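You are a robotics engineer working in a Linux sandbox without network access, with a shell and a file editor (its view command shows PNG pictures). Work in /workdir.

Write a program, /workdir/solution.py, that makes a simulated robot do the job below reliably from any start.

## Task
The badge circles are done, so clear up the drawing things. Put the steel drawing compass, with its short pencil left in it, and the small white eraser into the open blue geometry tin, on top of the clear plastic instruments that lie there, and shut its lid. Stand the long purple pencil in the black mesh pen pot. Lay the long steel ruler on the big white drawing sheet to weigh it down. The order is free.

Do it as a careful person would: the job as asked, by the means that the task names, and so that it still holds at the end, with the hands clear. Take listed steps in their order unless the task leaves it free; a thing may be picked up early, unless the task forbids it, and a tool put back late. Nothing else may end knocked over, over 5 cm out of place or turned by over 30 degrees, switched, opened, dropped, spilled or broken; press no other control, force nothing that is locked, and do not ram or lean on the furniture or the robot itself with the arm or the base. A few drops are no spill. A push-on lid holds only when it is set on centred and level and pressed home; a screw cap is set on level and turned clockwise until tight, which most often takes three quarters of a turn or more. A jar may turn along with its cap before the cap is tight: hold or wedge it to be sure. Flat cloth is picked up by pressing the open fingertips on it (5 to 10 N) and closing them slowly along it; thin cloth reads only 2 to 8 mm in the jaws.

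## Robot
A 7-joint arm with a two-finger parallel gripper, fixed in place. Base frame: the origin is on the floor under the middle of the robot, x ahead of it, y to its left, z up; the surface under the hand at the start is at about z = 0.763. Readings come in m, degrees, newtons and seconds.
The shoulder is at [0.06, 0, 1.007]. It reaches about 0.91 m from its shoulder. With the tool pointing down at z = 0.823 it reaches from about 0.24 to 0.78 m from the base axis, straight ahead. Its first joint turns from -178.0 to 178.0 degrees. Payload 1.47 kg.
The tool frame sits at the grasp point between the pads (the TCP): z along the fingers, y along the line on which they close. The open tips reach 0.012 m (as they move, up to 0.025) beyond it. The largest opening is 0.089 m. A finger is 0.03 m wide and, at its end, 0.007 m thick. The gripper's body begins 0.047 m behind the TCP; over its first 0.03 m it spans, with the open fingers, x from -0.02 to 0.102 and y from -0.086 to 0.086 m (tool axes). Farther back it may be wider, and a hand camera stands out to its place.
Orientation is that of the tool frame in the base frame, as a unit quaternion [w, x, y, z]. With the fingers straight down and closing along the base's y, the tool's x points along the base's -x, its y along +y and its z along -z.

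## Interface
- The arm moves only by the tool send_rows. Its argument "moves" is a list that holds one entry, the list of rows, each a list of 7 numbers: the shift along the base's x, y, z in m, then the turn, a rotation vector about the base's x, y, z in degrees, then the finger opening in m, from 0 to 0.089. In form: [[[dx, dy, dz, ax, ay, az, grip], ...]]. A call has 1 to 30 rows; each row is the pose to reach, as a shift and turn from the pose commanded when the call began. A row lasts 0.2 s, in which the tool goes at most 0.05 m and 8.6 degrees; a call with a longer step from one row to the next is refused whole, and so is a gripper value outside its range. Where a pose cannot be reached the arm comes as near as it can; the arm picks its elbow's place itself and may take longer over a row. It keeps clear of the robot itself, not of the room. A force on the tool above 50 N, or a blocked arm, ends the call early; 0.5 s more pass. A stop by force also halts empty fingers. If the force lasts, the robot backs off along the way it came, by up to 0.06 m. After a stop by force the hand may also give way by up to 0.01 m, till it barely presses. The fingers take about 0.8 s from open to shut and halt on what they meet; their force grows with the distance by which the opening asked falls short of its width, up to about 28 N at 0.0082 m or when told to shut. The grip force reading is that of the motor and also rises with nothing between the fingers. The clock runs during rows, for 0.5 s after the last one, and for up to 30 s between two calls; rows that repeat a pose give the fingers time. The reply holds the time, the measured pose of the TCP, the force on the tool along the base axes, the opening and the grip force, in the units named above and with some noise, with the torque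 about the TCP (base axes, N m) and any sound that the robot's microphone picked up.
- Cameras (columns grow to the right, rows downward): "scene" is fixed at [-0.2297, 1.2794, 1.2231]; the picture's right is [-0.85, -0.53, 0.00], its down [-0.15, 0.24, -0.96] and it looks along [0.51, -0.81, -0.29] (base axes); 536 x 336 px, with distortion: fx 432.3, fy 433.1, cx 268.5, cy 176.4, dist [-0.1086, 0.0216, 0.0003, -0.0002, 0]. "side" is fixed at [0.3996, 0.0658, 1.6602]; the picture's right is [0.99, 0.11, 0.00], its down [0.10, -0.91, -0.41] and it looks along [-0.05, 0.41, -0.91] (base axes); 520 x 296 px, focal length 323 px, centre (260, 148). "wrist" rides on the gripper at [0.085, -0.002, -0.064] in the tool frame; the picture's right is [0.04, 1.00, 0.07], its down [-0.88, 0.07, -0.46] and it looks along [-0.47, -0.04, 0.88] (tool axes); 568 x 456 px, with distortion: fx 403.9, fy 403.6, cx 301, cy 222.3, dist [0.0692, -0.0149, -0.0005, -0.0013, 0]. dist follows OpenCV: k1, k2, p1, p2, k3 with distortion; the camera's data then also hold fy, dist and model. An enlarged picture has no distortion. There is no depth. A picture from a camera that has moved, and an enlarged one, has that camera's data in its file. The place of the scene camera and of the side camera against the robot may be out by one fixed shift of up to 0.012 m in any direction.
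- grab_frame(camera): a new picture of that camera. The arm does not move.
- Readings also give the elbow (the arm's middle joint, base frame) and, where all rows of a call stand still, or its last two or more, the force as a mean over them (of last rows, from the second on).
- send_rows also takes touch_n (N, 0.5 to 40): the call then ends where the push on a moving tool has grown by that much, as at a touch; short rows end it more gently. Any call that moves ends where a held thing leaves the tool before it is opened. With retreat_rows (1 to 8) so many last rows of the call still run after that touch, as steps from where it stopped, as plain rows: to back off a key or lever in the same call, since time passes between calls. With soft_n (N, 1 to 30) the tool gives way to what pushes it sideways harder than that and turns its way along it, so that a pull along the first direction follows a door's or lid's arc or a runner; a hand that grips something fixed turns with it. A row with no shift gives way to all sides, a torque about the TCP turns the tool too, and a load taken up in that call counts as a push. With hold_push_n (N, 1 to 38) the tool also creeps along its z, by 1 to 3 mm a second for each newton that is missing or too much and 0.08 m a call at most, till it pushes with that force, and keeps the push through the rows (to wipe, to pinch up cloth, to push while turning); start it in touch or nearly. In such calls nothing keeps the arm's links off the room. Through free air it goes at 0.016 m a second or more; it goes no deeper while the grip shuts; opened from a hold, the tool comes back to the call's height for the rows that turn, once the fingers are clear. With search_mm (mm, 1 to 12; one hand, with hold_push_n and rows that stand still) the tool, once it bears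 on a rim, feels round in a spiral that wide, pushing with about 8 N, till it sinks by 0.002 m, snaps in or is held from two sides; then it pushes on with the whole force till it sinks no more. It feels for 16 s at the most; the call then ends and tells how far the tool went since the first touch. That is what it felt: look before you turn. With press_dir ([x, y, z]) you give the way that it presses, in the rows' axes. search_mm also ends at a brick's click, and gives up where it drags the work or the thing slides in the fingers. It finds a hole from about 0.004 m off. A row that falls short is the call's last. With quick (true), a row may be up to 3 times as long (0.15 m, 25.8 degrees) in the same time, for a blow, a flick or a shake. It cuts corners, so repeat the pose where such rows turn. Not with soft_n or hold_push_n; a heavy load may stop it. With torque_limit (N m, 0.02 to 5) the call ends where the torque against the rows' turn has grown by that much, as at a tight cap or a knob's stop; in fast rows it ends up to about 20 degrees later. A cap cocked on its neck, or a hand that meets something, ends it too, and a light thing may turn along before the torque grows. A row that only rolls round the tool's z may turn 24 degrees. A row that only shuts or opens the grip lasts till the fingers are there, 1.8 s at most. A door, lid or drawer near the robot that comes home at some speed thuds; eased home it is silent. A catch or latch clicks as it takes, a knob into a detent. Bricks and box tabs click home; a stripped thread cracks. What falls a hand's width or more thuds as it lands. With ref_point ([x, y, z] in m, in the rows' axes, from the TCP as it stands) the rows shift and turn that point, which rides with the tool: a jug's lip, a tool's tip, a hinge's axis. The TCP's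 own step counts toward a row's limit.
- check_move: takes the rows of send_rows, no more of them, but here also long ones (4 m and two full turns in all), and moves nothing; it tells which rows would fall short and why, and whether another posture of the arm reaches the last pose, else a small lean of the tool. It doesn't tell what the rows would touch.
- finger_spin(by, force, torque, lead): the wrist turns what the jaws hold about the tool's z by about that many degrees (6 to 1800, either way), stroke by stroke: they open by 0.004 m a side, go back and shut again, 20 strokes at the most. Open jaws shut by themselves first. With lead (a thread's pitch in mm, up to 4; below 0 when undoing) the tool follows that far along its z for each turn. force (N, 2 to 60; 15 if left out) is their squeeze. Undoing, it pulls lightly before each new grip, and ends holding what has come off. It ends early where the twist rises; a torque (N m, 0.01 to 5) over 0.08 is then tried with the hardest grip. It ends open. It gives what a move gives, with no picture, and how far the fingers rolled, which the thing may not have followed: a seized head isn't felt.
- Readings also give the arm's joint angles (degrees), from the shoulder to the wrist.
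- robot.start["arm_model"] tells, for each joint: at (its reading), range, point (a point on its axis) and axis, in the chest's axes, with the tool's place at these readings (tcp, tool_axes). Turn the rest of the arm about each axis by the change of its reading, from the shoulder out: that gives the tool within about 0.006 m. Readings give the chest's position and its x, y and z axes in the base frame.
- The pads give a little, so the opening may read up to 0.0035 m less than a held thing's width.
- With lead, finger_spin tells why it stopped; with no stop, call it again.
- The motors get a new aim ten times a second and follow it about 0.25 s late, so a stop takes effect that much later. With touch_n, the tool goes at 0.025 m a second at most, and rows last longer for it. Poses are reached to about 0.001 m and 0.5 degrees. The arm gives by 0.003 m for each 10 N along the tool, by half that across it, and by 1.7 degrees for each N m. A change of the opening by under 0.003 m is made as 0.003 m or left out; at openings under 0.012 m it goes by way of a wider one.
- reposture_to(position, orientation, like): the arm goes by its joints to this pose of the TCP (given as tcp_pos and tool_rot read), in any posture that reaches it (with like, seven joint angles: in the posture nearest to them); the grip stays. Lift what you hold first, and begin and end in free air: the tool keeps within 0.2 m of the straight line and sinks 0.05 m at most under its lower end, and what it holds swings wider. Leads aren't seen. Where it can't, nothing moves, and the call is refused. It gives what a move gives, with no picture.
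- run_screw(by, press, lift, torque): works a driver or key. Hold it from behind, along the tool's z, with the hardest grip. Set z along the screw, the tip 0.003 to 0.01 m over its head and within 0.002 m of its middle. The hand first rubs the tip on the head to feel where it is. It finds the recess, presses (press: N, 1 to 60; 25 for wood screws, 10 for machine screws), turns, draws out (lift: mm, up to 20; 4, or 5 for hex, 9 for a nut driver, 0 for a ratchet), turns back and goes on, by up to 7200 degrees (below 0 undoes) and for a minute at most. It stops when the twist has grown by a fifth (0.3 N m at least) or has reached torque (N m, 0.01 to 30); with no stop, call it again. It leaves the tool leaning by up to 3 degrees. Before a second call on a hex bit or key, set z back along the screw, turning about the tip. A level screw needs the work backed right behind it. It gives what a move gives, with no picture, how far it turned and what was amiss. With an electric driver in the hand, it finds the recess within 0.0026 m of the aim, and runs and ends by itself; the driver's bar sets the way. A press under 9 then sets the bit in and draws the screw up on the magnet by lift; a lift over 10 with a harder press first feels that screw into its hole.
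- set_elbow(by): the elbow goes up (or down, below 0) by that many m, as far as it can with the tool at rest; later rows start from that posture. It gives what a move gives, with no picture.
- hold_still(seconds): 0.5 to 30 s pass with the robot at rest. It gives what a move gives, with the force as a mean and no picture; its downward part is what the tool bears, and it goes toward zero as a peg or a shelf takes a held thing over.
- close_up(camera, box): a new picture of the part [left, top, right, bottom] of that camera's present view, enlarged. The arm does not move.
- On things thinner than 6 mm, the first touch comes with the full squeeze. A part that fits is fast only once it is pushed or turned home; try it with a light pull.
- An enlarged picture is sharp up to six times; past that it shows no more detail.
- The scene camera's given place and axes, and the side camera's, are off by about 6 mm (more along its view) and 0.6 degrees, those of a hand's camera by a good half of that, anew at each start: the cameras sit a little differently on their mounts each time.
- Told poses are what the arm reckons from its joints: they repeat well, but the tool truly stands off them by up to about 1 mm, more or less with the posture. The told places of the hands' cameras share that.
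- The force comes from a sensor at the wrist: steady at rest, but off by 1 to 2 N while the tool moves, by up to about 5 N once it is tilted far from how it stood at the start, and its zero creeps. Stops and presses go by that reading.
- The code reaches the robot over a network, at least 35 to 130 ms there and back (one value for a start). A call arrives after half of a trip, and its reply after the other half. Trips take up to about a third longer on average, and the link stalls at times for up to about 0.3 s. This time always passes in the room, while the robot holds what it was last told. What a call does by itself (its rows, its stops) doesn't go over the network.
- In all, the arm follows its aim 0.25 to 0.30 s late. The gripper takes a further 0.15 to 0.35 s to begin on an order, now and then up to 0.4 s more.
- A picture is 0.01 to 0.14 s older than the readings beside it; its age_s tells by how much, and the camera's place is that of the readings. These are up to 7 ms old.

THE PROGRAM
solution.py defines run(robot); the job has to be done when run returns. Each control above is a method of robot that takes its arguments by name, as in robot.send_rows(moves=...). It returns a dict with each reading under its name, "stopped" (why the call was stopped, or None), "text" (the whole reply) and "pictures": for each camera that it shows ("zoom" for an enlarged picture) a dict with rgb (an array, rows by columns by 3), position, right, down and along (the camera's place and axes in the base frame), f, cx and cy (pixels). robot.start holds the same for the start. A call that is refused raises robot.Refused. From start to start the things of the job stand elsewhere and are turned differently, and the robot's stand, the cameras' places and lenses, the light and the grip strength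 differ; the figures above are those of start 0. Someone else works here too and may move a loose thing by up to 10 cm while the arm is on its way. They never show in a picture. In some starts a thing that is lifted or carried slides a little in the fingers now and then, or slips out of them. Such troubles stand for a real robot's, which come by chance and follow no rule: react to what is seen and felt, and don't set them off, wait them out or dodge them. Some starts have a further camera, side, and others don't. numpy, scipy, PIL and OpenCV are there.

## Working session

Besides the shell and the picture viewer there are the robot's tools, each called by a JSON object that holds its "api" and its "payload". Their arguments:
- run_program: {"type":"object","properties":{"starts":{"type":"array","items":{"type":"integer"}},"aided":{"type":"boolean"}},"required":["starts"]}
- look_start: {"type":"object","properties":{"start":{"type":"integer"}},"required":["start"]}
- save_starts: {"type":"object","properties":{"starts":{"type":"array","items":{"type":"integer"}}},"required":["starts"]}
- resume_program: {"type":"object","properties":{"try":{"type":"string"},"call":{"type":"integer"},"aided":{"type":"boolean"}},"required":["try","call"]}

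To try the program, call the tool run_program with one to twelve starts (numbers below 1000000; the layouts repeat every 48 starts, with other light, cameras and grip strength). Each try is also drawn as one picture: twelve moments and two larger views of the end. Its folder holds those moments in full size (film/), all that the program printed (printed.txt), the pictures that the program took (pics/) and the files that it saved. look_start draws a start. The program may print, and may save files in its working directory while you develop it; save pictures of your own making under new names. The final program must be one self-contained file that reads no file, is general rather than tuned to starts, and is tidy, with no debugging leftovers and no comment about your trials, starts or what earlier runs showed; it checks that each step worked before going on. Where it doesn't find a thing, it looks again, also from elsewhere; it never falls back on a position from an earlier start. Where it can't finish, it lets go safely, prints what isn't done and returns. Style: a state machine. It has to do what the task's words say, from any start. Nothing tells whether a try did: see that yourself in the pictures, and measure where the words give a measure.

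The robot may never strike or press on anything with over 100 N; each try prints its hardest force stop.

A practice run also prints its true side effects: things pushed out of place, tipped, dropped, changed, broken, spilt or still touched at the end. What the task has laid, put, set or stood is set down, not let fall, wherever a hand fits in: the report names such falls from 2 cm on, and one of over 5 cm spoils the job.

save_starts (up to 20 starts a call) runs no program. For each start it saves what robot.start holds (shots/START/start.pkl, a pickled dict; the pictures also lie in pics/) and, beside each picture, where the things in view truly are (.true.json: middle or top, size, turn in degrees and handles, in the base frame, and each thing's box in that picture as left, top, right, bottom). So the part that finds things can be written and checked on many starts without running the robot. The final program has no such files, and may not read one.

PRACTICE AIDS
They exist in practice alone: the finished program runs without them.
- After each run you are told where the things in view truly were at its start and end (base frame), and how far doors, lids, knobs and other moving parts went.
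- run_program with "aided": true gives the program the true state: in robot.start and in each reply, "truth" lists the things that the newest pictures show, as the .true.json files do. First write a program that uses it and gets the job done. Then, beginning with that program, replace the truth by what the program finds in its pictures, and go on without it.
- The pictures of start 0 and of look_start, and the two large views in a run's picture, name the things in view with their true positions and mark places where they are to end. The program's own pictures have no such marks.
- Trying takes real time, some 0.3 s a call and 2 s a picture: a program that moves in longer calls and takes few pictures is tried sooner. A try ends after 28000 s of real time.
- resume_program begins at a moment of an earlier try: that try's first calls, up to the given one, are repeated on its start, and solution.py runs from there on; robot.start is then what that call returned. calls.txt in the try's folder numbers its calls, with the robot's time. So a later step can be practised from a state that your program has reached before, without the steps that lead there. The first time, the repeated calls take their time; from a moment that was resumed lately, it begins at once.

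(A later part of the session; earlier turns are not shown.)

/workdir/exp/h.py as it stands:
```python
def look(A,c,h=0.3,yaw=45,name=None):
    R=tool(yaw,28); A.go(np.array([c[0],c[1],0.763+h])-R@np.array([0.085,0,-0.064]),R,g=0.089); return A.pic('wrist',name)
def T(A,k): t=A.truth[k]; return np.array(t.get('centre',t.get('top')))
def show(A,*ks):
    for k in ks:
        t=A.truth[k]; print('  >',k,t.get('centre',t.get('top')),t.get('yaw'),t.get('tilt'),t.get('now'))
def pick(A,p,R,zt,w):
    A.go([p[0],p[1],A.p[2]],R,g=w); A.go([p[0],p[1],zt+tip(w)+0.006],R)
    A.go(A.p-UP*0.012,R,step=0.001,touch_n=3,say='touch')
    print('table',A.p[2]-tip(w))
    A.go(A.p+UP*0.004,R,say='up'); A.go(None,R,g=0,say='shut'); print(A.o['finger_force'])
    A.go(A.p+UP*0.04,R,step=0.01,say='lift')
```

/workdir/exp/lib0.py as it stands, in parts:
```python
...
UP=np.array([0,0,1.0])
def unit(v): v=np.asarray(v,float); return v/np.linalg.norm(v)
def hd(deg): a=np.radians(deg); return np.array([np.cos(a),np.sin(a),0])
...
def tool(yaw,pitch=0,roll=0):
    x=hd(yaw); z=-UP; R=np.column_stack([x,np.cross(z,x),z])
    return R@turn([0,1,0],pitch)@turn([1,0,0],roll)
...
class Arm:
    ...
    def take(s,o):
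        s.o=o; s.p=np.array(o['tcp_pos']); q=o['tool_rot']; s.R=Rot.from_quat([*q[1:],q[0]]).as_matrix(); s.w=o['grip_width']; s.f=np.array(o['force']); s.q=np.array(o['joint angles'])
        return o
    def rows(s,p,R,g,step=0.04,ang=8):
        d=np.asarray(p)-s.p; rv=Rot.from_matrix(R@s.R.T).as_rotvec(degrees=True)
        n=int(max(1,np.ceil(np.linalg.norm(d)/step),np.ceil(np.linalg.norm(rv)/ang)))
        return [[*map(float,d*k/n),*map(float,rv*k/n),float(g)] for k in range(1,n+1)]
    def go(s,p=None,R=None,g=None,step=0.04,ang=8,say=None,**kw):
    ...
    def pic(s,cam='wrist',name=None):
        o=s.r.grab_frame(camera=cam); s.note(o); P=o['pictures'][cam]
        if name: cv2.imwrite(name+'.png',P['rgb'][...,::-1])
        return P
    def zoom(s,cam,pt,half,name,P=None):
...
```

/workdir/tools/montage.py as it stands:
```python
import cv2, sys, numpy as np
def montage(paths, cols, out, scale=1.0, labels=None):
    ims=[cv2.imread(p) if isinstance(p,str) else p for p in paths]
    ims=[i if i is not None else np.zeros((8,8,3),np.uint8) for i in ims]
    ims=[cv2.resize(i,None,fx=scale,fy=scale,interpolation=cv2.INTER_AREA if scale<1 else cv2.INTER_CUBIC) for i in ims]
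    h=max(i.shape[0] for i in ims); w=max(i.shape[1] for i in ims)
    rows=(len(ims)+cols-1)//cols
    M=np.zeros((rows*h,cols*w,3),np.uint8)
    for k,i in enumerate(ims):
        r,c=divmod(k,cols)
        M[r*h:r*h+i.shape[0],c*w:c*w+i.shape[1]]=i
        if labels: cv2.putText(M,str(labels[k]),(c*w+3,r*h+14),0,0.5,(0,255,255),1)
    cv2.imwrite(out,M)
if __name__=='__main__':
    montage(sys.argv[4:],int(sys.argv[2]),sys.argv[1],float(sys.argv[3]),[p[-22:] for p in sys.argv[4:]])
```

View /workdir/tmp/m.png

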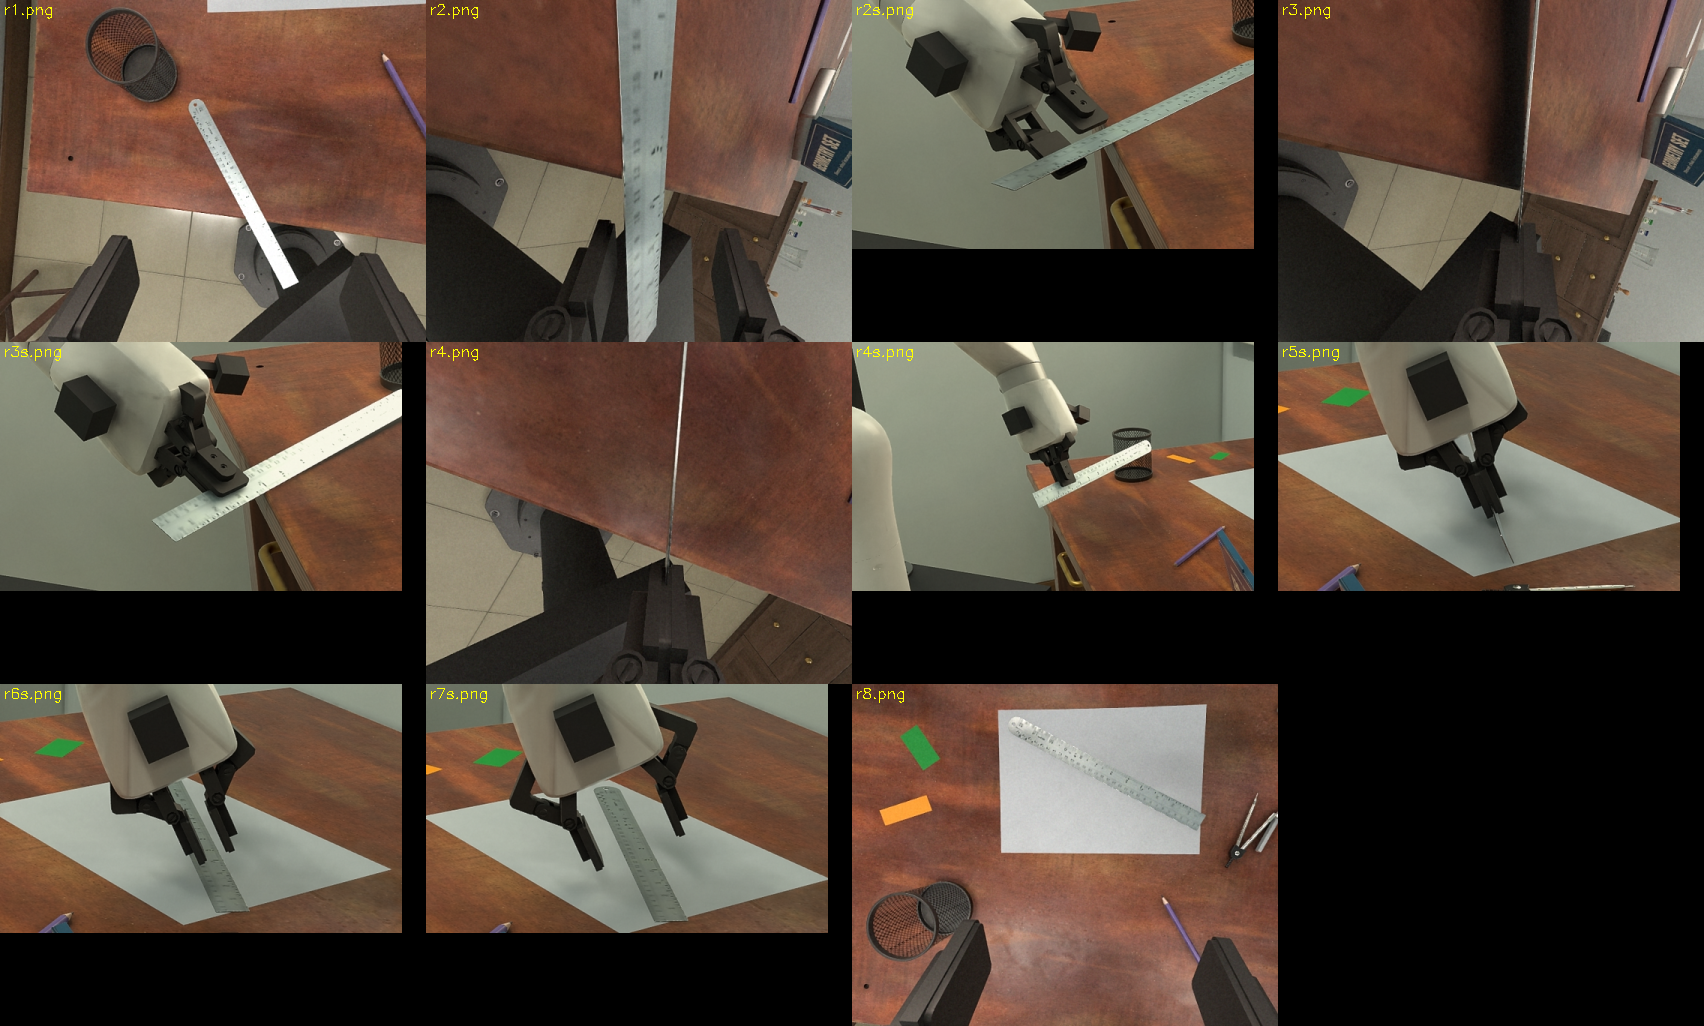

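```bash
cd /workdir
cat > exp/e6.py <<'EOF'
SH=np.array([0.06,0,0])
def run(robot):
    A=Arm(robot); zt=A.truth['drawing sheet']['top_z']; D=[]
    def snap(tag):
        P=A.pic(); D.append(dict(tag=tag,P=P,p=A.p,R=A.R,w=A.w,truth=dict(A.truth),zt=zt)); pickle.dump(D,open('data.pkl','wb'))
    def az(c): return np.degrees(np.arctan2(c[1],c[0]-0.06))
    def view(c,h,tag,dyaw=0,g=0.089):
        r=np.hypot(c[0]-0.06,c[1]); rc=np.clip(r-0.03,0.40,0.76); a=az(c)
        pitch=28+np.degrees(np.arctan2(r-0.03-rc,h)); R=tool(a+dyaw,pitch)
        A.go(SH+hd(a)*rc+UP*(zt+h)-R@np.array([0.085,0,-0.064]),R,g=g); snap(tag)
    R=tool(20,28); A.take(robot.reposture_to(position=list(SH+hd(20)*0.5+UP*1.22),orientation=list(Rot.from_matrix(R).as_quat(scalar_first=True)),like=[20,0,0,100,0,60,0])); print(A.q,A.o['t'])
    for a in (20,48,76): view(SH+hd(a)*0.57,0.55,'survey')
    c=SH+hd(48)*0.55
    view(c,0.25,'cal',50); view(c,0.25,'cal',-50)
    tin=T(A,'geometry tin inside_top'); F=hd(A.truth['geometry tin inside_top']['yaw']-90)
    view(tin+F*0.05,0.36,'tin'); view(T(A,'eraser'),0.28,'eraser'); view(T(A,'drawing compass'),0.28,'compass')
    view(T(A,'steel ruler'),0.42,'ruler'); view(T(A,'pen pot_top'),0.36,'pot'); view(T(A,'long pencil'),0.3,'pencil')
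    c=T(A,'long pencil'); d=hd(A.truth['long pencil']['yaw']); d=d if d@hd(az(c))>0 else -d
    yaw=np.degrees(np.arctan2(d[1],d[0])); R=tool(yaw,20); w=0.03
    g=c-d*0.055; g[2]=zt; off=R[:,2]*0.025-R[:,0]*0.015; g=g-d*0.004-off
    A.go(g+UP*0.13,R,g=w); A.go(g+UP*0.04,R); snap('pencil_hover'); A.go(g+UP*0.006,R); A.go(g-UP*0.006,R,step=0.001,touch_n=3); print('touch',A.p[2]-g[2])
    A.go(A.p+UP*0.001,R); A.go(None,R,g=0,say='shut'); A.go(A.p+UP*0.04,R,step=0.01); snap('pencil_held')
    A.go(A.p+UP*0.17,R)
    def rel(): t=A.truth['long pencil']; print('  pencil in tool',A.R.T@(t['centre']-A.p),t['tilt'],A.w)
    pot=T(A,'pen pot_top'); view(pot,0.36,'pot_held',g=0); rel(); pot=T(A,'pen pot_top')
    dt=R.T@d; low=R.T@(c+d*0.0825-g)
    for dy in (-110,110,-90,90,-130,130,-70,70):
        R2=tool(az(pot)+dy,-55); d2=R2@dt; side=unit([d2[0],d2[1],0])
        top=pot+UP*0.115-R2@low; bot=pot+side*0.012-R2@low
        t=robot.check_move(moves=[[A.rows(p,R2,0,9,360)[0] for p in (top,bot)]])['text']
        if 'every' in t: break
        print(dy,t[:90])
    A.go(top,R2,ang=5,say='top'); snap('pencil_top'); rel()
    A.go(bot+UP*0.012,R2,step=0.005,touch_n=2.5); A.go(bot-UP*0.01,R2,step=0.001,touch_n=2,say='bottom'); snap('pencil_in'); rel(); A.zoom('scene',A.p,0.18,'in_s')
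    A.go(None,R2,g=0.04); A.go(A.p-R2[:,2]*0.06+UP*0.06,R2); A.go(A.p+UP*0.03,tool(az(pot),28)); view(pot,0.42,'pot_done'); show(A,'long pencil','pen pot_top')
EOF
cat exp/lib0.py exp/h.py exp/e6.py > solution.py && python3 -m py_compile solution.py
```

```text
(no output)
```

{"api": "run_program", "payload": {"starts": [1,3,5,7,8,10], "aided": true}}

```text
start 1: the program ran to its end; ended at 62 s after 48 calls; force stops 0; side effects: none; picture: runs/012_start1/film.png
truly, at the start (base frame, m): drawing compass middle [0.522, 0.473, 0.759], turned -47.0 degrees; geometry tin inside top [0.507, 0.229, 0.756], turned 58.0 degrees; eraser middle [0.707, 0.289, 0.76], turned 88.0 degrees; geometry tin lid middle [0.468, 0.253, 0.824], turned to 88.8 degrees (shut 0.0, open 115.0); long pencil middle [0.398, 0.364, 0.757], turned 29.0 degrees; pen pot top [0.249, 0.42, 0.758], turned -51.0 degrees; steel ruler middle [0.236, 0.297, 0.754], turned -46.0 degrees; drawing sheet middle [0.372, 0.648, 0.754], its own corners [[0.193, 0.68, 0.754], [0.401, 0.469, 0.754], [0.551, 0.616, 0.754], [0.342, 0.828, 0.754]], 100% lying open; pen pot middle [0.249, 0.42, 0.803], turned -51.0 degrees
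truly, at the end (base frame, m): drawing compass middle [0.522, 0.473, 0.759], turned -47.0 degrees; geometry tin inside top [0.507, 0.229, 0.756], turned 58.0 degrees; eraser middle [0.707, 0.289, 0.76], turned 88.0 degrees; geometry tin lid middle [0.468, 0.253, 0.824], turned to 88.8 degrees (shut 0.0, open 115.0); long pencil middle [0.245, 0.431, 0.825], turned -55.0 degrees; pen pot top [0.249, 0.42, 0.758], turned -51.0 degrees; steel ruler middle [0.236, 0.297, 0.754], turned -46.0 degrees; drawing sheet middle [0.372, 0.648, 0.754], its own corners [[0.193, 0.68, 0.754], [0.401, 0.469, 0.754], [0.551, 0.616, 0.754], [0.342, 0.828, 0.754]], 100% lying open; pen pot middle [0.249, 0.42, 0.803], turned -51.0 degrees; compass head middle [0.483, 0.468, 0.759], turned to 11.8 degrees (shut 0.0, open 48.0); geometry tin middle [0.507, 0.229, 0.765], turned 58.0 degrees; protractor middle [0.486, 0.196, 0.757], turned 60.0 degrees; left table drawer middle [0.251, 0.512, 0.659], slid to 0.0 (shut 0.0, open 0.3)
truly, parts that move: geometry tin lid turns from 0 (shut) to 115 (open) degrees: 88.8 at the start, 88.8 to 88.8 on the way, 88.8 at the end; compass head turns from 0 (shut) to 48 (open) degrees: 11.8 at the start, 11.8 to 11.8 on the way, 11.8 at the end; compass needle leg turns from 6 (shut) to 90 (open) degrees: 23.6 at the start, 23.6 to 23.6 on the way, 23.6 at the end; compass clamp nut turns from 0 (shut) to 180 (open) degrees: 0 at the start, 0 to 0 on the way, 0 at the end; left table drawer slides from 0 (shut) to 300 (open) mm: 0 at the start, 0 to 0 on the way, 0 at the end
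[ 20.2 -14.2  -0.3 100.8   0.1  65.2   0. ] 2.6
None t 31.4 p [0.3508 0.3379 0.7825] err [-0.0004 -0.0002  0.0059] f [ 0.3 -0.3  0.7] w 0.0304 q [ 34.8  11.    9.7 144.8 -54.    8.5  67.3] stop stopped in row 9: the force on the tool changed by as much as was asked; the commanded pos
touch -0.00012261766953280961
shut t 33.5 p [0.3509 0.3374 0.7831] err [ 0.     -0.0002 -0.0002] f [ 0.5  0.1 -0.1] w 0.0081 q [ 35.2  10.8   9.1 145.  -55.2   8.2  68.5] stop 
  pencil in tool [0.042  0.0004 0.0434] 8 0.0081
top t 44.6 p [0.2428 0.4279 1.0103] err [ 0.0013  0.0006 -0.0007] f [1.1 1.8 1.6] w 0.0081 q [ 45.1  -3.1  -1.4 126.   58.9  73.   61.2] stop 
  pencil in tool [ 0.0413 -0.0002  0.0426] 75 0.0081
bottom t 53.3 p [0.2498 0.4194 0.8964] err [-0.0003  0.0005  0.0104] f [1.  1.9 2. ] w 0.0081 q [ 44.1   8.6  -0.6 130.5  64.1  65.8  45.8] stop stopped in row 16: the force on the tool changed by as much as was asked; the commanded po
  pencil in tool [ 0.0416 -0.      0.0424] 75 0.0081
  > long pencil [0.245, 0.431, 0.825] -55.0 89 None
  > pen pot_top [0.249, 0.42, 0.758] -51.0 None None

start 3: the program ran to its end; ended at 71 s after 48 calls; force stops 0; side effects: none; picture: runs/012_start3/film.png
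truly, at the start (base frame, m): drawing compass middle [0.495, 0.553, 0.769], turned -41.0 degrees; geometry tin inside top [0.506, 0.307, 0.765], turned 112.0 degrees; eraser middle [0.664, 0.36, 0.769], turned 79.0 degrees; geometry tin lid middle [0.459, 0.288, 0.833], turned to 95.0 degrees (shut 0.0, open 115.0); long pencil middle [0.308, 0.438, 0.767], turned -69.0 degrees; pen pot top [0.045, 0.668, 0.767], turned -71.0 degrees; steel ruler middle [0.224, 0.402, 0.764], turned -36.0 degrees; drawing sheet middle [0.329, 0.737, 0.763], its own corners [[0.148, 0.755, 0.763], [0.373, 0.561, 0.763], [0.51, 0.72, 0.763], [0.285, 0.914, 0.763]], 100% lying open; pen pot middle [0.045, 0.668, 0.812], turned -71.0 degrees
truly, at the end (base frame, m): drawing compass middle [0.495, 0.553, 0.769], turned -41.0 degrees; geometry tin inside top [0.506, 0.307, 0.765], turned 112.0 degrees; eraser middle [0.664, 0.36, 0.769], turned 79.0 degrees; geometry tin lid middle [0.459, 0.288, 0.833], turned to 95.0 degrees (shut 0.0, open 115.0); long pencil middle [0.03, 0.67, 0.837], turned 162.0 degrees; pen pot top [0.045, 0.668, 0.767], turned -71.0 degrees; steel ruler middle [0.224, 0.402, 0.764], turned -36.0 degrees; drawing sheet middle [0.329, 0.737, 0.763], its own corners [[0.148, 0.755, 0.763], [0.373, 0.561, 0.763], [0.51, 0.72, 0.763], [0.285, 0.914, 0.763]], 100% lying open; pen pot middle [0.045, 0.668, 0.812], turned -71.0 degrees; paper offcut middle [0.08, 0.879, 0.763], its own corners [[0.041, 0.876, 0.763], [0.114, 0.858, 0.763], [0.119, 0.881, 0.763], [0.047, 0.899, 0.763]], 100% lying open
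truly, parts that move: geometry tin lid turns from 0 (shut) to 115 (open) degrees: 95 at the start, 95 to 95 on the way, 95 at the end; compass head turns from 0 (shut) to 48 (open) degrees: 11.8 at the start, 11.8 to 11.8 on the way, 11.8 at the end; compass needle leg turns from 6 (shut) to 90 (open) degrees: 23.6 at the start, 23.6 to 23.6 on the way, 23.6 at the end; compass clamp nut turns from 0 (shut) to 180 (open) degrees: 0 at the start, 0 to 0 on the way, 0 at the end
[ 20.6 -14.   -0.4 100.5  -0.3  65.5   0.2] 3.3
None t 37.9 p [0.3266 0.3886 0.7917] err [-0.0006  0.0005  0.0061] f [-0.1 -0.1  0.5] w 0.0297 q [ 55.9  14.   -3.8 134.7  43.4  27.1 -97. ] stop stopped in row 8: the force on the tool changed by as much as was asked; the commanded pos
touch 7.738233046716836e-05
shut t 40.9 p [0.3265 0.3885 0.7917] err [-0.0002  0.     -0.0012] f [-0.1 -0.1  0.5] w 0.0081 q [ 56.3  14.   -4.  134.7  42.5  26.9 -96. ] stop 
  pencil in tool [0.0409 0.0004 0.0417] 8 0.0081
top t 53.0 p [0.034  0.6711 1.0192] err [-0.0002 -0.0006 -0.0005] f [ 0.4  0.2 -0.2] w 0.0081 q [63.5 35.3 19.  76.5 47.7 69.6 79.7] stop 
  pencil in tool [0.0419 0.     0.0417] 75 0.0081
bottom t 61.5 p [0.0455 0.6681 0.9059] err [-0.0001  0.0003  0.0112] f [0.1 0.2 0.6] w 0.0081 q [62.5 42.2 19.4 82.8 49.1 61.6 68.4] stop stopped in row 15: the force on the tool changed by as much as was asked; the commanded po
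  pencil in tool [0.0417 0.0005 0.0414] 75 0.0081
  > long pencil [0.03, 0.67, 0.837] 162.0 56 None
  > pen pot_top [0.045, 0.668, 0.767] -71.0 None None

start 5: the program ran to its end; ended at 67 s after 48 calls; force stops 0; side effects: none; picture: runs/012_start5/film.png
truly, at the start (base frame, m): drawing compass middle [0.627, 0.431, 0.772], turned -68.0 degrees; geometry tin inside top [0.594, 0.186, 0.768], turned 107.0 degrees; eraser middle [0.722, 0.226, 0.773], turned 102.0 degrees; geometry tin lid middle [0.551, 0.173, 0.837], turned to 88.1 degrees (shut 0.0, open 115.0); long pencil middle [0.361, 0.387, 0.77], turned 107.0 degrees; pen pot top [0.283, 0.528, 0.771], turned -92.0 degrees; steel ruler middle [0.31, 0.285, 0.767], turned -48.0 degrees; drawing sheet middle [0.477, 0.627, 0.767], its own corners [[0.303, 0.678, 0.767], [0.488, 0.446, 0.767], [0.652, 0.576, 0.767], [0.467, 0.809, 0.767]], 100% lying open; pen pot middle [0.283, 0.528, 0.816], turned -92.0 degrees; left table drawer middle [0.343, 0.504, 0.672], slid to 0.0 (shut 0.0, open 0.3)
truly, at the end (base frame, m): drawing compass middle [0.627, 0.431, 0.772], turned -68.0 degrees; geometry tin inside top [0.594, 0.186, 0.768], turned 107.0 degrees; eraser middle [0.722, 0.226, 0.773], turned 102.0 degrees; geometry tin lid middle [0.551, 0.173, 0.837], turned to 88.1 degrees (shut 0.0, open 115.0); long pencil middle [0.274, 0.536, 0.838], turned -45.0 degrees; pen pot top [0.283, 0.528, 0.771], turned -92.0 degrees; steel ruler middle [0.31, 0.285, 0.767], turned -48.0 degrees; drawing sheet middle [0.477, 0.627, 0.767], its own corners [[0.303, 0.678, 0.767], [0.488, 0.446, 0.767], [0.652, 0.576, 0.767], [0.467, 0.809, 0.767]], 100% lying open; pen pot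 middle [0.283, 0.528, 0.816], turned -92.0 degrees
truly, parts that move: geometry tin lid turns from 0 (shut) to 115 (open) degrees: 88.1 at the start, 88.1 to 88.1 on the way, 88.1 at the end; left table drawer slides from 0 (shut) to 300 (open) mm: 0 at the start, 0 to 0 on the way, 0 at the end; compass head turns from 0 (shut) to 48 (open) degrees: 11.8 at the start, 11.8 to 11.8 on the way, 11.8 at the end; compass needle leg turns from 6 (shut) to 90 (open) degrees: 23.6 at the start, 23.6 to 23.6 on the way, 23.6 at the end; compass clamp nut turns from 0 (shut) to 180 (open) degrees: 0 at the start, 0 to 0 on the way, 0 at the end
[ 21.7 -14.2  -1.4 100.7  -0.5  65.3   0.3] 3.1
None t 36.6 p [0.3769 0.3367 0.7954] err [0.0003 0.0008 0.0058] f [-0.4 -0.1  0.6] w 0.0305 q [  55.3   13.   -12.8  135.1   44.2   30.5 -102.2] stop stopped in row 10: the force on the tool changed by as much as was asked; the commanded po
touch -0.0002226176695327986
shut t 38.7 p [0.3763 0.3363 0.7963] err [0.0002 0.0002 0.    ] f [-0.1  0.2  0. ] w 0.0081 q [  55.4   12.7  -12.8  135.3   44.1   30.5 -102.1] stop 
  pencil in tool [0.041  0.0005 0.0429] 8 0.0081
top t 49.5 p [0.2755 0.5352 1.024 ] err [0.0001 0.0001 0.    ] f [-0.5  0.   0. ] w 0.0073 q [ 44.9  15.2   5.5 102.1  57.6  71.6  68.7] stop 
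  pencil in tool [0.0415 0.0005 0.0435] 76 0.0073
bottom t 58.0 p [0.2846 0.5271 0.9087] err [0.0005 0.0002 0.0097] f [-0.3  0.   0.9] w 0.0073 q [ 43.6  24.4   6.4 107.   61.1  64.7  56.2] stop stopped in row 15: the force on the tool changed by as much as was asked; the commanded po
  pencil in tool [0.0411 0.0006 0.0438] 76 0.0073
  > long pencil [0.274, 0.536, 0.838] -45.0 56 None
  > pen pot_top [0.283, 0.528, 0.771] -92.0 None None

start 7: the program ran to its end; ended at 74 s after 48 calls; force stops 0; side effects: none; picture: runs/012_start7/film.png
truly, at the start (base frame, m): drawing compass middle [0.497, 0.504, 0.77], turned -39.0 degrees; geometry tin inside top [0.431, 0.297, 0.767], turned -172.0 degrees; eraser middle [0.642, 0.352, 0.771], turned 90.0 degrees; geometry tin lid middle [0.439, 0.238, 0.833], turned to 105.6 degrees (shut 0.0, open 115.0); long pencil middle [0.287, 0.434, 0.769], turned 94.0 degrees; pen pot top [0.012, 0.611, 0.769], turned -69.0 degrees; steel ruler middle [0.33, 0.196, 0.765], turned 139.0 degrees; drawing sheet middle [0.32, 0.665, 0.765], its own corners [[0.139, 0.681, 0.765], [0.365, 0.489, 0.765], [0.501, 0.649, 0.765], [0.275, 0.841, 0.765]], 100% lying open; geometry tin middle [0.431, 0.297, 0.776], turned -172.0 degrees; set square middle [0.378, 0.289, 0.768], turned -172.0 degrees; protractor middle [0.469, 0.302, 0.768], turned -170.0 degrees; compass head middle [0.458, 0.494, 0.77], turned to 11.8 degrees (shut 0.0, open 48.0); short pencil middle [0.515, 0.506, 0.771], turned 36.0 degrees; compass needle leg middle [0.486, 0.523, 0.769], turned to 23.6 degrees (shut 6.0, open 90.0); compass clamp nut middle [0.533, 0.509, 0.771], turned to 0.0 degrees (shut 0.0, open 180.0); large paper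 disc middle [0.751, 0.238, 0.765], its own corners [[0.711, 0.234, 0.765], [0.755, 0.199, 0.765], [0.79, 0.242, 0.765], [0.746, 0.278, 0.765]], 100% lying open
truly, at the end (base frame, m): drawing compass middle [0.497, 0.504, 0.77], turned -39.0 degrees; geometry tin inside top [0.431, 0.297, 0.767], turned -172.0 degrees; eraser middle [0.642, 0.352, 0.771], turned 90.0 degrees; geometry tin lid middle [0.439, 0.238, 0.833], turned to 105.6 degrees (shut 0.0, open 115.0); long pencil middle [-0.001, 0.612, 0.836], turned -10.0 degrees; pen pot top [0.012, 0.611, 0.769], turned -69.0 degrees; steel ruler middle [0.33, 0.196, 0.765], turned 139.0 degrees; drawing sheet middle [0.32, 0.665, 0.765], its own corners [[0.139, 0.681, 0.765], [0.365, 0.489, 0.765], [0.501, 0.649, 0.765], [0.275, 0.841, 0.765]], 100% lying open; pen pot middle [0.012, 0.611, 0.814], turned -69.0 degrees; paper offcut middle [0.07, 0.804, 0.765], its own corners [[0.031, 0.801, 0.765], [0.104, 0.783, 0.765], [0.109, 0.807, 0.765], [0.037, 0.825, 0.765]], 100% lying open
truly, parts that move: geometry tin lid turns from 0 (shut) to 115 (open) degrees: 105.6 at the start, 105.6 to 105.6 on the way, 105.6 at the end; compass head turns from 0 (shut) to 48 (open) degrees: 11.8 at the start, 11.8 to 11.8 on the way, 11.8 at the end; compass needle leg turns from 6 (shut) to 90 (open) degrees: 23.6 at the start, 23.6 to 23.6 on the way, 23.6 at the end; compass clamp nut turns from 0 (shut) to 180 (open) degrees: 0 at the start, 0 to 0 on the way, 0 at the end
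[ 22.3 -13.9  -1.9 100.3  -0.6  65.8   0.3] 3.6
None t 40.0 p [0.2905 0.3803 0.7943] err [-0.0002 -0.0004  0.0067] f [-0.4  0.7  0.5] w 0.03 q [ 69.    8.6  -9.3 143.8  50.2  16.4 -80.8] stop stopped in row 8: the force on the tool changed by as much as was asked; the commanded pos
touch 0.0006773823304672133
shut t 42.1 p [0.2904 0.3803 0.7954] err [-0.0001  0.     -0.0001] f [-0.3  0.7 -0.1] w 0.0081 q [ 69.3   8.4  -9.7 143.9  48.4  16.5 -79.7] stop 
  pencil in tool [ 0.0409 -0.0006  0.043 ] 8 0.0081
top t 55.1 p [-0.0015  0.6143  1.0223] err [-0.0025  0.0003  0.0006] f [-0.8  1.3 -0.8] w 0.0081 q [66.5 23.5 15.  92.1 53.3 69.8 73.1] stop 
  pencil in tool [0.041  0.0005 0.0431] 75 0.0081
bottom t 63.5 p [0.0127 0.6112 0.9069] err [0.0001 0.0004 0.0102] f [-1.5  1.5 -0.1] w 0.0081 q [65.2 31.4 15.8 98.4 56.1 61.3 61. ] stop stopped in row 15: the force on the tool changed by as much as was asked; the commanded po
  pencil in tool [ 0.0405 -0.0003  0.0432] 75 0.0081
  > long pencil [-0.001, 0.612, 0.836] -10.0 70 None
  > pen pot_top [0.012, 0.611, 0.769] -69.0 None None

start 8: the program ran to its end; ended at 72 s after 48 calls; force stops 0; side effects: none; picture: runs/012_start8/film.png
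truly, at the start (base frame, m): drawing compass middle [0.64, 0.404, 0.762], turned -39.0 degrees; geometry tin inside top [0.571, 0.183, 0.759], turned 139.0 degrees; eraser middle [0.766, 0.24, 0.763], turned 107.0 degrees; geometry tin lid middle [0.529, 0.135, 0.824], turned to 111.1 degrees (shut 0.0, open 115.0); long pencil middle [0.463, 0.319, 0.761], turned -169.0 degrees; pen pot top [0.173, 0.531, 0.761], turned -127.0 degrees; steel ruler middle [0.407, 0.175, 0.757], turned -54.0 degrees; drawing sheet middle [0.503, 0.598, 0.757], its own corners [[0.329, 0.649, 0.757], [0.512, 0.416, 0.757], [0.677, 0.546, 0.757], [0.494, 0.779, 0.757]], 100% lying open; pen pot middle [0.173, 0.531, 0.806], turned -127.0 degrees
truly, at the end (base frame, m): drawing compass middle [0.64, 0.404, 0.762], turned -39.0 degrees; geometry tin inside top [0.571, 0.183, 0.759], turned 139.0 degrees; eraser middle [0.766, 0.24, 0.763], turned 107.0 degrees; geometry tin lid middle [0.529, 0.135, 0.824], turned to 111.1 degrees (shut 0.0, open 115.0); long pencil middle [0.161, 0.54, 0.831], turned 149.0 degrees; pen pot top [0.173, 0.531, 0.761], turned -127.0 degrees; steel ruler middle [0.407, 0.175, 0.757], turned -54.0 degrees; drawing sheet middle [0.503, 0.598, 0.757], its own corners [[0.329, 0.649, 0.757], [0.512, 0.416, 0.757], [0.677, 0.546, 0.757], [0.494, 0.779, 0.757]], 100% lying open; pen pot middle [0.173, 0.531, 0.806], turned -127.0 degrees
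truly, parts that move: geometry tin lid turns from 0 (shut) to 115 (open) degrees: 111.1 at the start, 111.1 to 111.1 on the way, 111.1 at the end; compass head turns from 0 (shut) to 48 (open) degrees: 11.8 at the start, 11.8 to 11.8 on the way, 11.8 at the end; compass needle leg turns from 6 (shut) to 90 (open) degrees: 23.6 at the start, 23.6 to 23.6 on the way, 23.6 at the end; left table drawer slides from 0 (shut) to 300 (open) mm: 0 at the start, 0 to 0 on the way, 0 at the end; compass clamp nut turns from 0 (shut) to 180 (open) degrees: 0 at the start, 0 to 0 on the way, 0 at the end
[ 23.  -14.   -2.5 100.4  -1.1  65.7   0.7] 3.1
None t 40.0 p [0.4104 0.3084 0.786 ] err [-0.0001 -0.0004  0.0064] f [-0.5 -0.6 -0.3] w 0.03 q [ 24.   13.5  15.5 139.4 -53.5  15.9  77.9] stop stopped in row 8: the force on the tool changed by as much as was asked; the commanded pos
touch 0.00037738233046724634
shut t 42.3 p [0.4104 0.3082 0.7868] err [ 0.     -0.0001  0.    ] f [-0.5 -0.8 -0.6] w 0.008 q [ 23.6  13.3  15.6 139.7 -53.   15.4  77.4] stop 
  pencil in tool [ 0.0415 -0.0008  0.0427] 8 0.008
top t 54.5 p [0.1636 0.5367 1.0129] err [ 0.0003 -0.0003 -0.0008] f [ 0.9  1.4 -1. ] w 0.008 q [ 45.   11.1  16.  109.6  56.9  70.   66.4] stop 
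  pencil in tool [ 0.0417 -0.0002  0.0432] 75 0.008
bottom t 62.8 p [0.1732 0.5311 0.9002] err [-0.0003  0.0004  0.0115] f [ 0.7  1.3 -0.6] w 0.008 q [ 47.   20.7  13.9 114.4  60.6  61.8  53.4] stop stopped in row 13: the force on the tool changed by as much as was asked; the commanded po
  pencil in tool [0.0414 0.     0.0424] 75 0.008
  > long pencil [0.161, 0.54, 0.831] 149.0 55 None
  > pen pot_top [0.173, 0.531, 0.761] -127.0 None None

start 10: the program ran to its end; ended at 68 s after 48 calls; force stops 0; side effects: none; picture: runs/012_start10/film.png
truly, at the start (base frame, m): drawing compass middle [0.566, 0.385, 0.756], turned -30.0 degrees; geometry tin inside top [0.528, 0.143, 0.752], turned 97.0 degrees; eraser middle [0.765, 0.235, 0.756], turned 76.0 degrees; geometry tin lid middle [0.469, 0.136, 0.818], turned to 105.3 degrees (shut 0.0, open 115.0); long pencil middle [0.405, 0.347, 0.754], turned -89.0 degrees; pen pot top [0.198, 0.561, 0.754], turned -48.0 degrees; steel ruler middle [0.283, 0.24, 0.751], turned -54.0 degrees; drawing sheet middle [0.414, 0.595, 0.751], its own corners [[0.238, 0.64, 0.751], [0.431, 0.414, 0.751], [0.59, 0.551, 0.751], [0.397, 0.776, 0.751]], 100% lying open; protractor middle [0.533, 0.105, 0.753], turned 99.0 degrees; geometry tin middle [0.528, 0.143, 0.761], turned 97.0 degrees; set square middle [0.521, 0.196, 0.753], turned 97.0 degrees
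truly, at the end (base frame, m): drawing compass middle [0.566, 0.385, 0.756], turned -30.0 degrees; geometry tin inside top [0.528, 0.143, 0.752], turned 97.0 degrees; eraser middle [0.765, 0.235, 0.756], turned 76.0 degrees; geometry tin lid middle [0.469, 0.136, 0.818], turned to 105.3 degrees (shut 0.0, open 115.0); long pencil middle [0.186, 0.57, 0.825], turned 148.0 degrees; pen pot top [0.198, 0.561, 0.754], turned -48.0 degrees; steel ruler middle [0.283, 0.24, 0.751], turned -54.0 degrees; drawing sheet middle [0.414, 0.595, 0.751], its own corners [[0.238, 0.64, 0.751], [0.431, 0.414, 0.751], [0.59, 0.551, 0.751], [0.397, 0.776, 0.751]], 100% lying open; pen pot middle [0.198, 0.561, 0.799], turned -48.0 degrees; paper offcut middle [0.189, 0.772, 0.751], its own corners [[0.15, 0.776, 0.751], [0.219, 0.747, 0.751], [0.228, 0.769, 0.751], [0.159, 0.798, 0.751]], 100% lying open; left table drawer middle [0.285, 0.467, 0.656], slid to 0.0 (shut 0.0, open 0.3)
truly, parts that move: geometry tin lid turns from 0 (shut) to 115 (open) degrees: 105.3 at the start, 105.3 to 105.3 on the way, 105.3 at the end; compass head turns from 0 (shut) to 48 (open) degrees: 11.8 at the start, 11.8 to 11.8 on the way, 11.8 at the end; compass needle leg turns from 6 (shut) to 90 (open) degrees: 23.6 at the start, 23.6 to 23.6 on the way, 23.6 at the end; compass clamp nut turns from 0 (shut) to 180 (open) degrees: 0 at the start, 0 to 0 on the way, 0 at the end; left table drawer slides from 0 (shut) to 300 (open) mm: 0 at the start, 0 to 0 on the way, 0 at the end; right table drawer slides from 0 (shut) to 300 (open) mm: 0 at the start, 0 to 0 on the way, 0 at the end
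[ 20.3 -13.9  -0.3 100.4   0.   65.6   0.1] 3.5
None t 36.4 p [0.4057 0.2942 0.779 ] err [-0.0002  0.0006  0.0054] f [ 0.2 -0.1  0.4] w 0.0305 q [  71.5   16.1  -33.2  137.5   59.1   28.1 -103.6] stop stopped in row 9: the force on the tool changed by as much as was asked; the commanded pos
touch -0.0006226176695327545
shut t 38.6 p [0.405  0.2943 0.7803] err [-0.0011  0.0004  0.0002] f [0.2 0.4 0.2] w 0.0079 q [  71.3   15.9  -33.1  137.4   58.9   28.6 -103.8] stop 
  pencil in tool [0.0409 0.0006 0.0434] 8 0.0079
top t 51.6 p [0.1885 0.5675 1.0075] err [-0.0008  0.0007  0.0005] f [ 0.3  0.3 -0.3] w 0.0079 q [ 65.   17.4  -7.1 101.7  61.6  73.4  65.5] stop 
  pencil in tool [0.0411 0.0008 0.0434] 76 0.0079
bottom t 59.7 p [0.1989 0.5603 0.8931] err [-0.0004  0.0002  0.0111] f [0.  0.7 0.4] w 0.0079 q [ 62.9  26.5  -5.1 106.   65.6  67.1  53.6] stop stopped in row 13: the force on the tool changed by as much as was asked; the commanded po
  pencil in tool [0.041  0.0006 0.0428] 75 0.0079
  > long pencil [0.186, 0.57, 0.825] 148.0 57 None
  > pen pot_top [0.198, 0.561, 0.754] -48.0 None None
```

```bash
cd /workdir
cat > tools/data.py <<'EOF'
import pickle,glob,sys
sys.path.insert(0,'/workdir/tools')
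from montage import montage
def load(pat='/workdir/runs/01[2-4]_*/data.pkl'):
    return {int(f.split('start')[1].split('/')[0]):pickle.load(open(f,'rb')) for f in sorted(glob.glob(pat))}
EOF
python3 - <<'EOF'
import sys; sys.path.insert(0,'tools')
from data import *
D=load()
montage([d['P']['rgb'][...,::-1].copy() for d in D[7]],5,'tmp/m.png',0.6,[d['tag'] for d in D[7]])
S=[(k,d) for k in (1,3,5,8,10) for d in D[k] if d['tag'] in('tin','compass','ruler','pot_held','pot_done')]
montage([d['P']['rgb'][...,::-1].copy() for k,d in S],5,'tmp/m2.png',0.6,[str(k)+d['tag'] for k,d in S])
EOF
```

```text
(no output)
```

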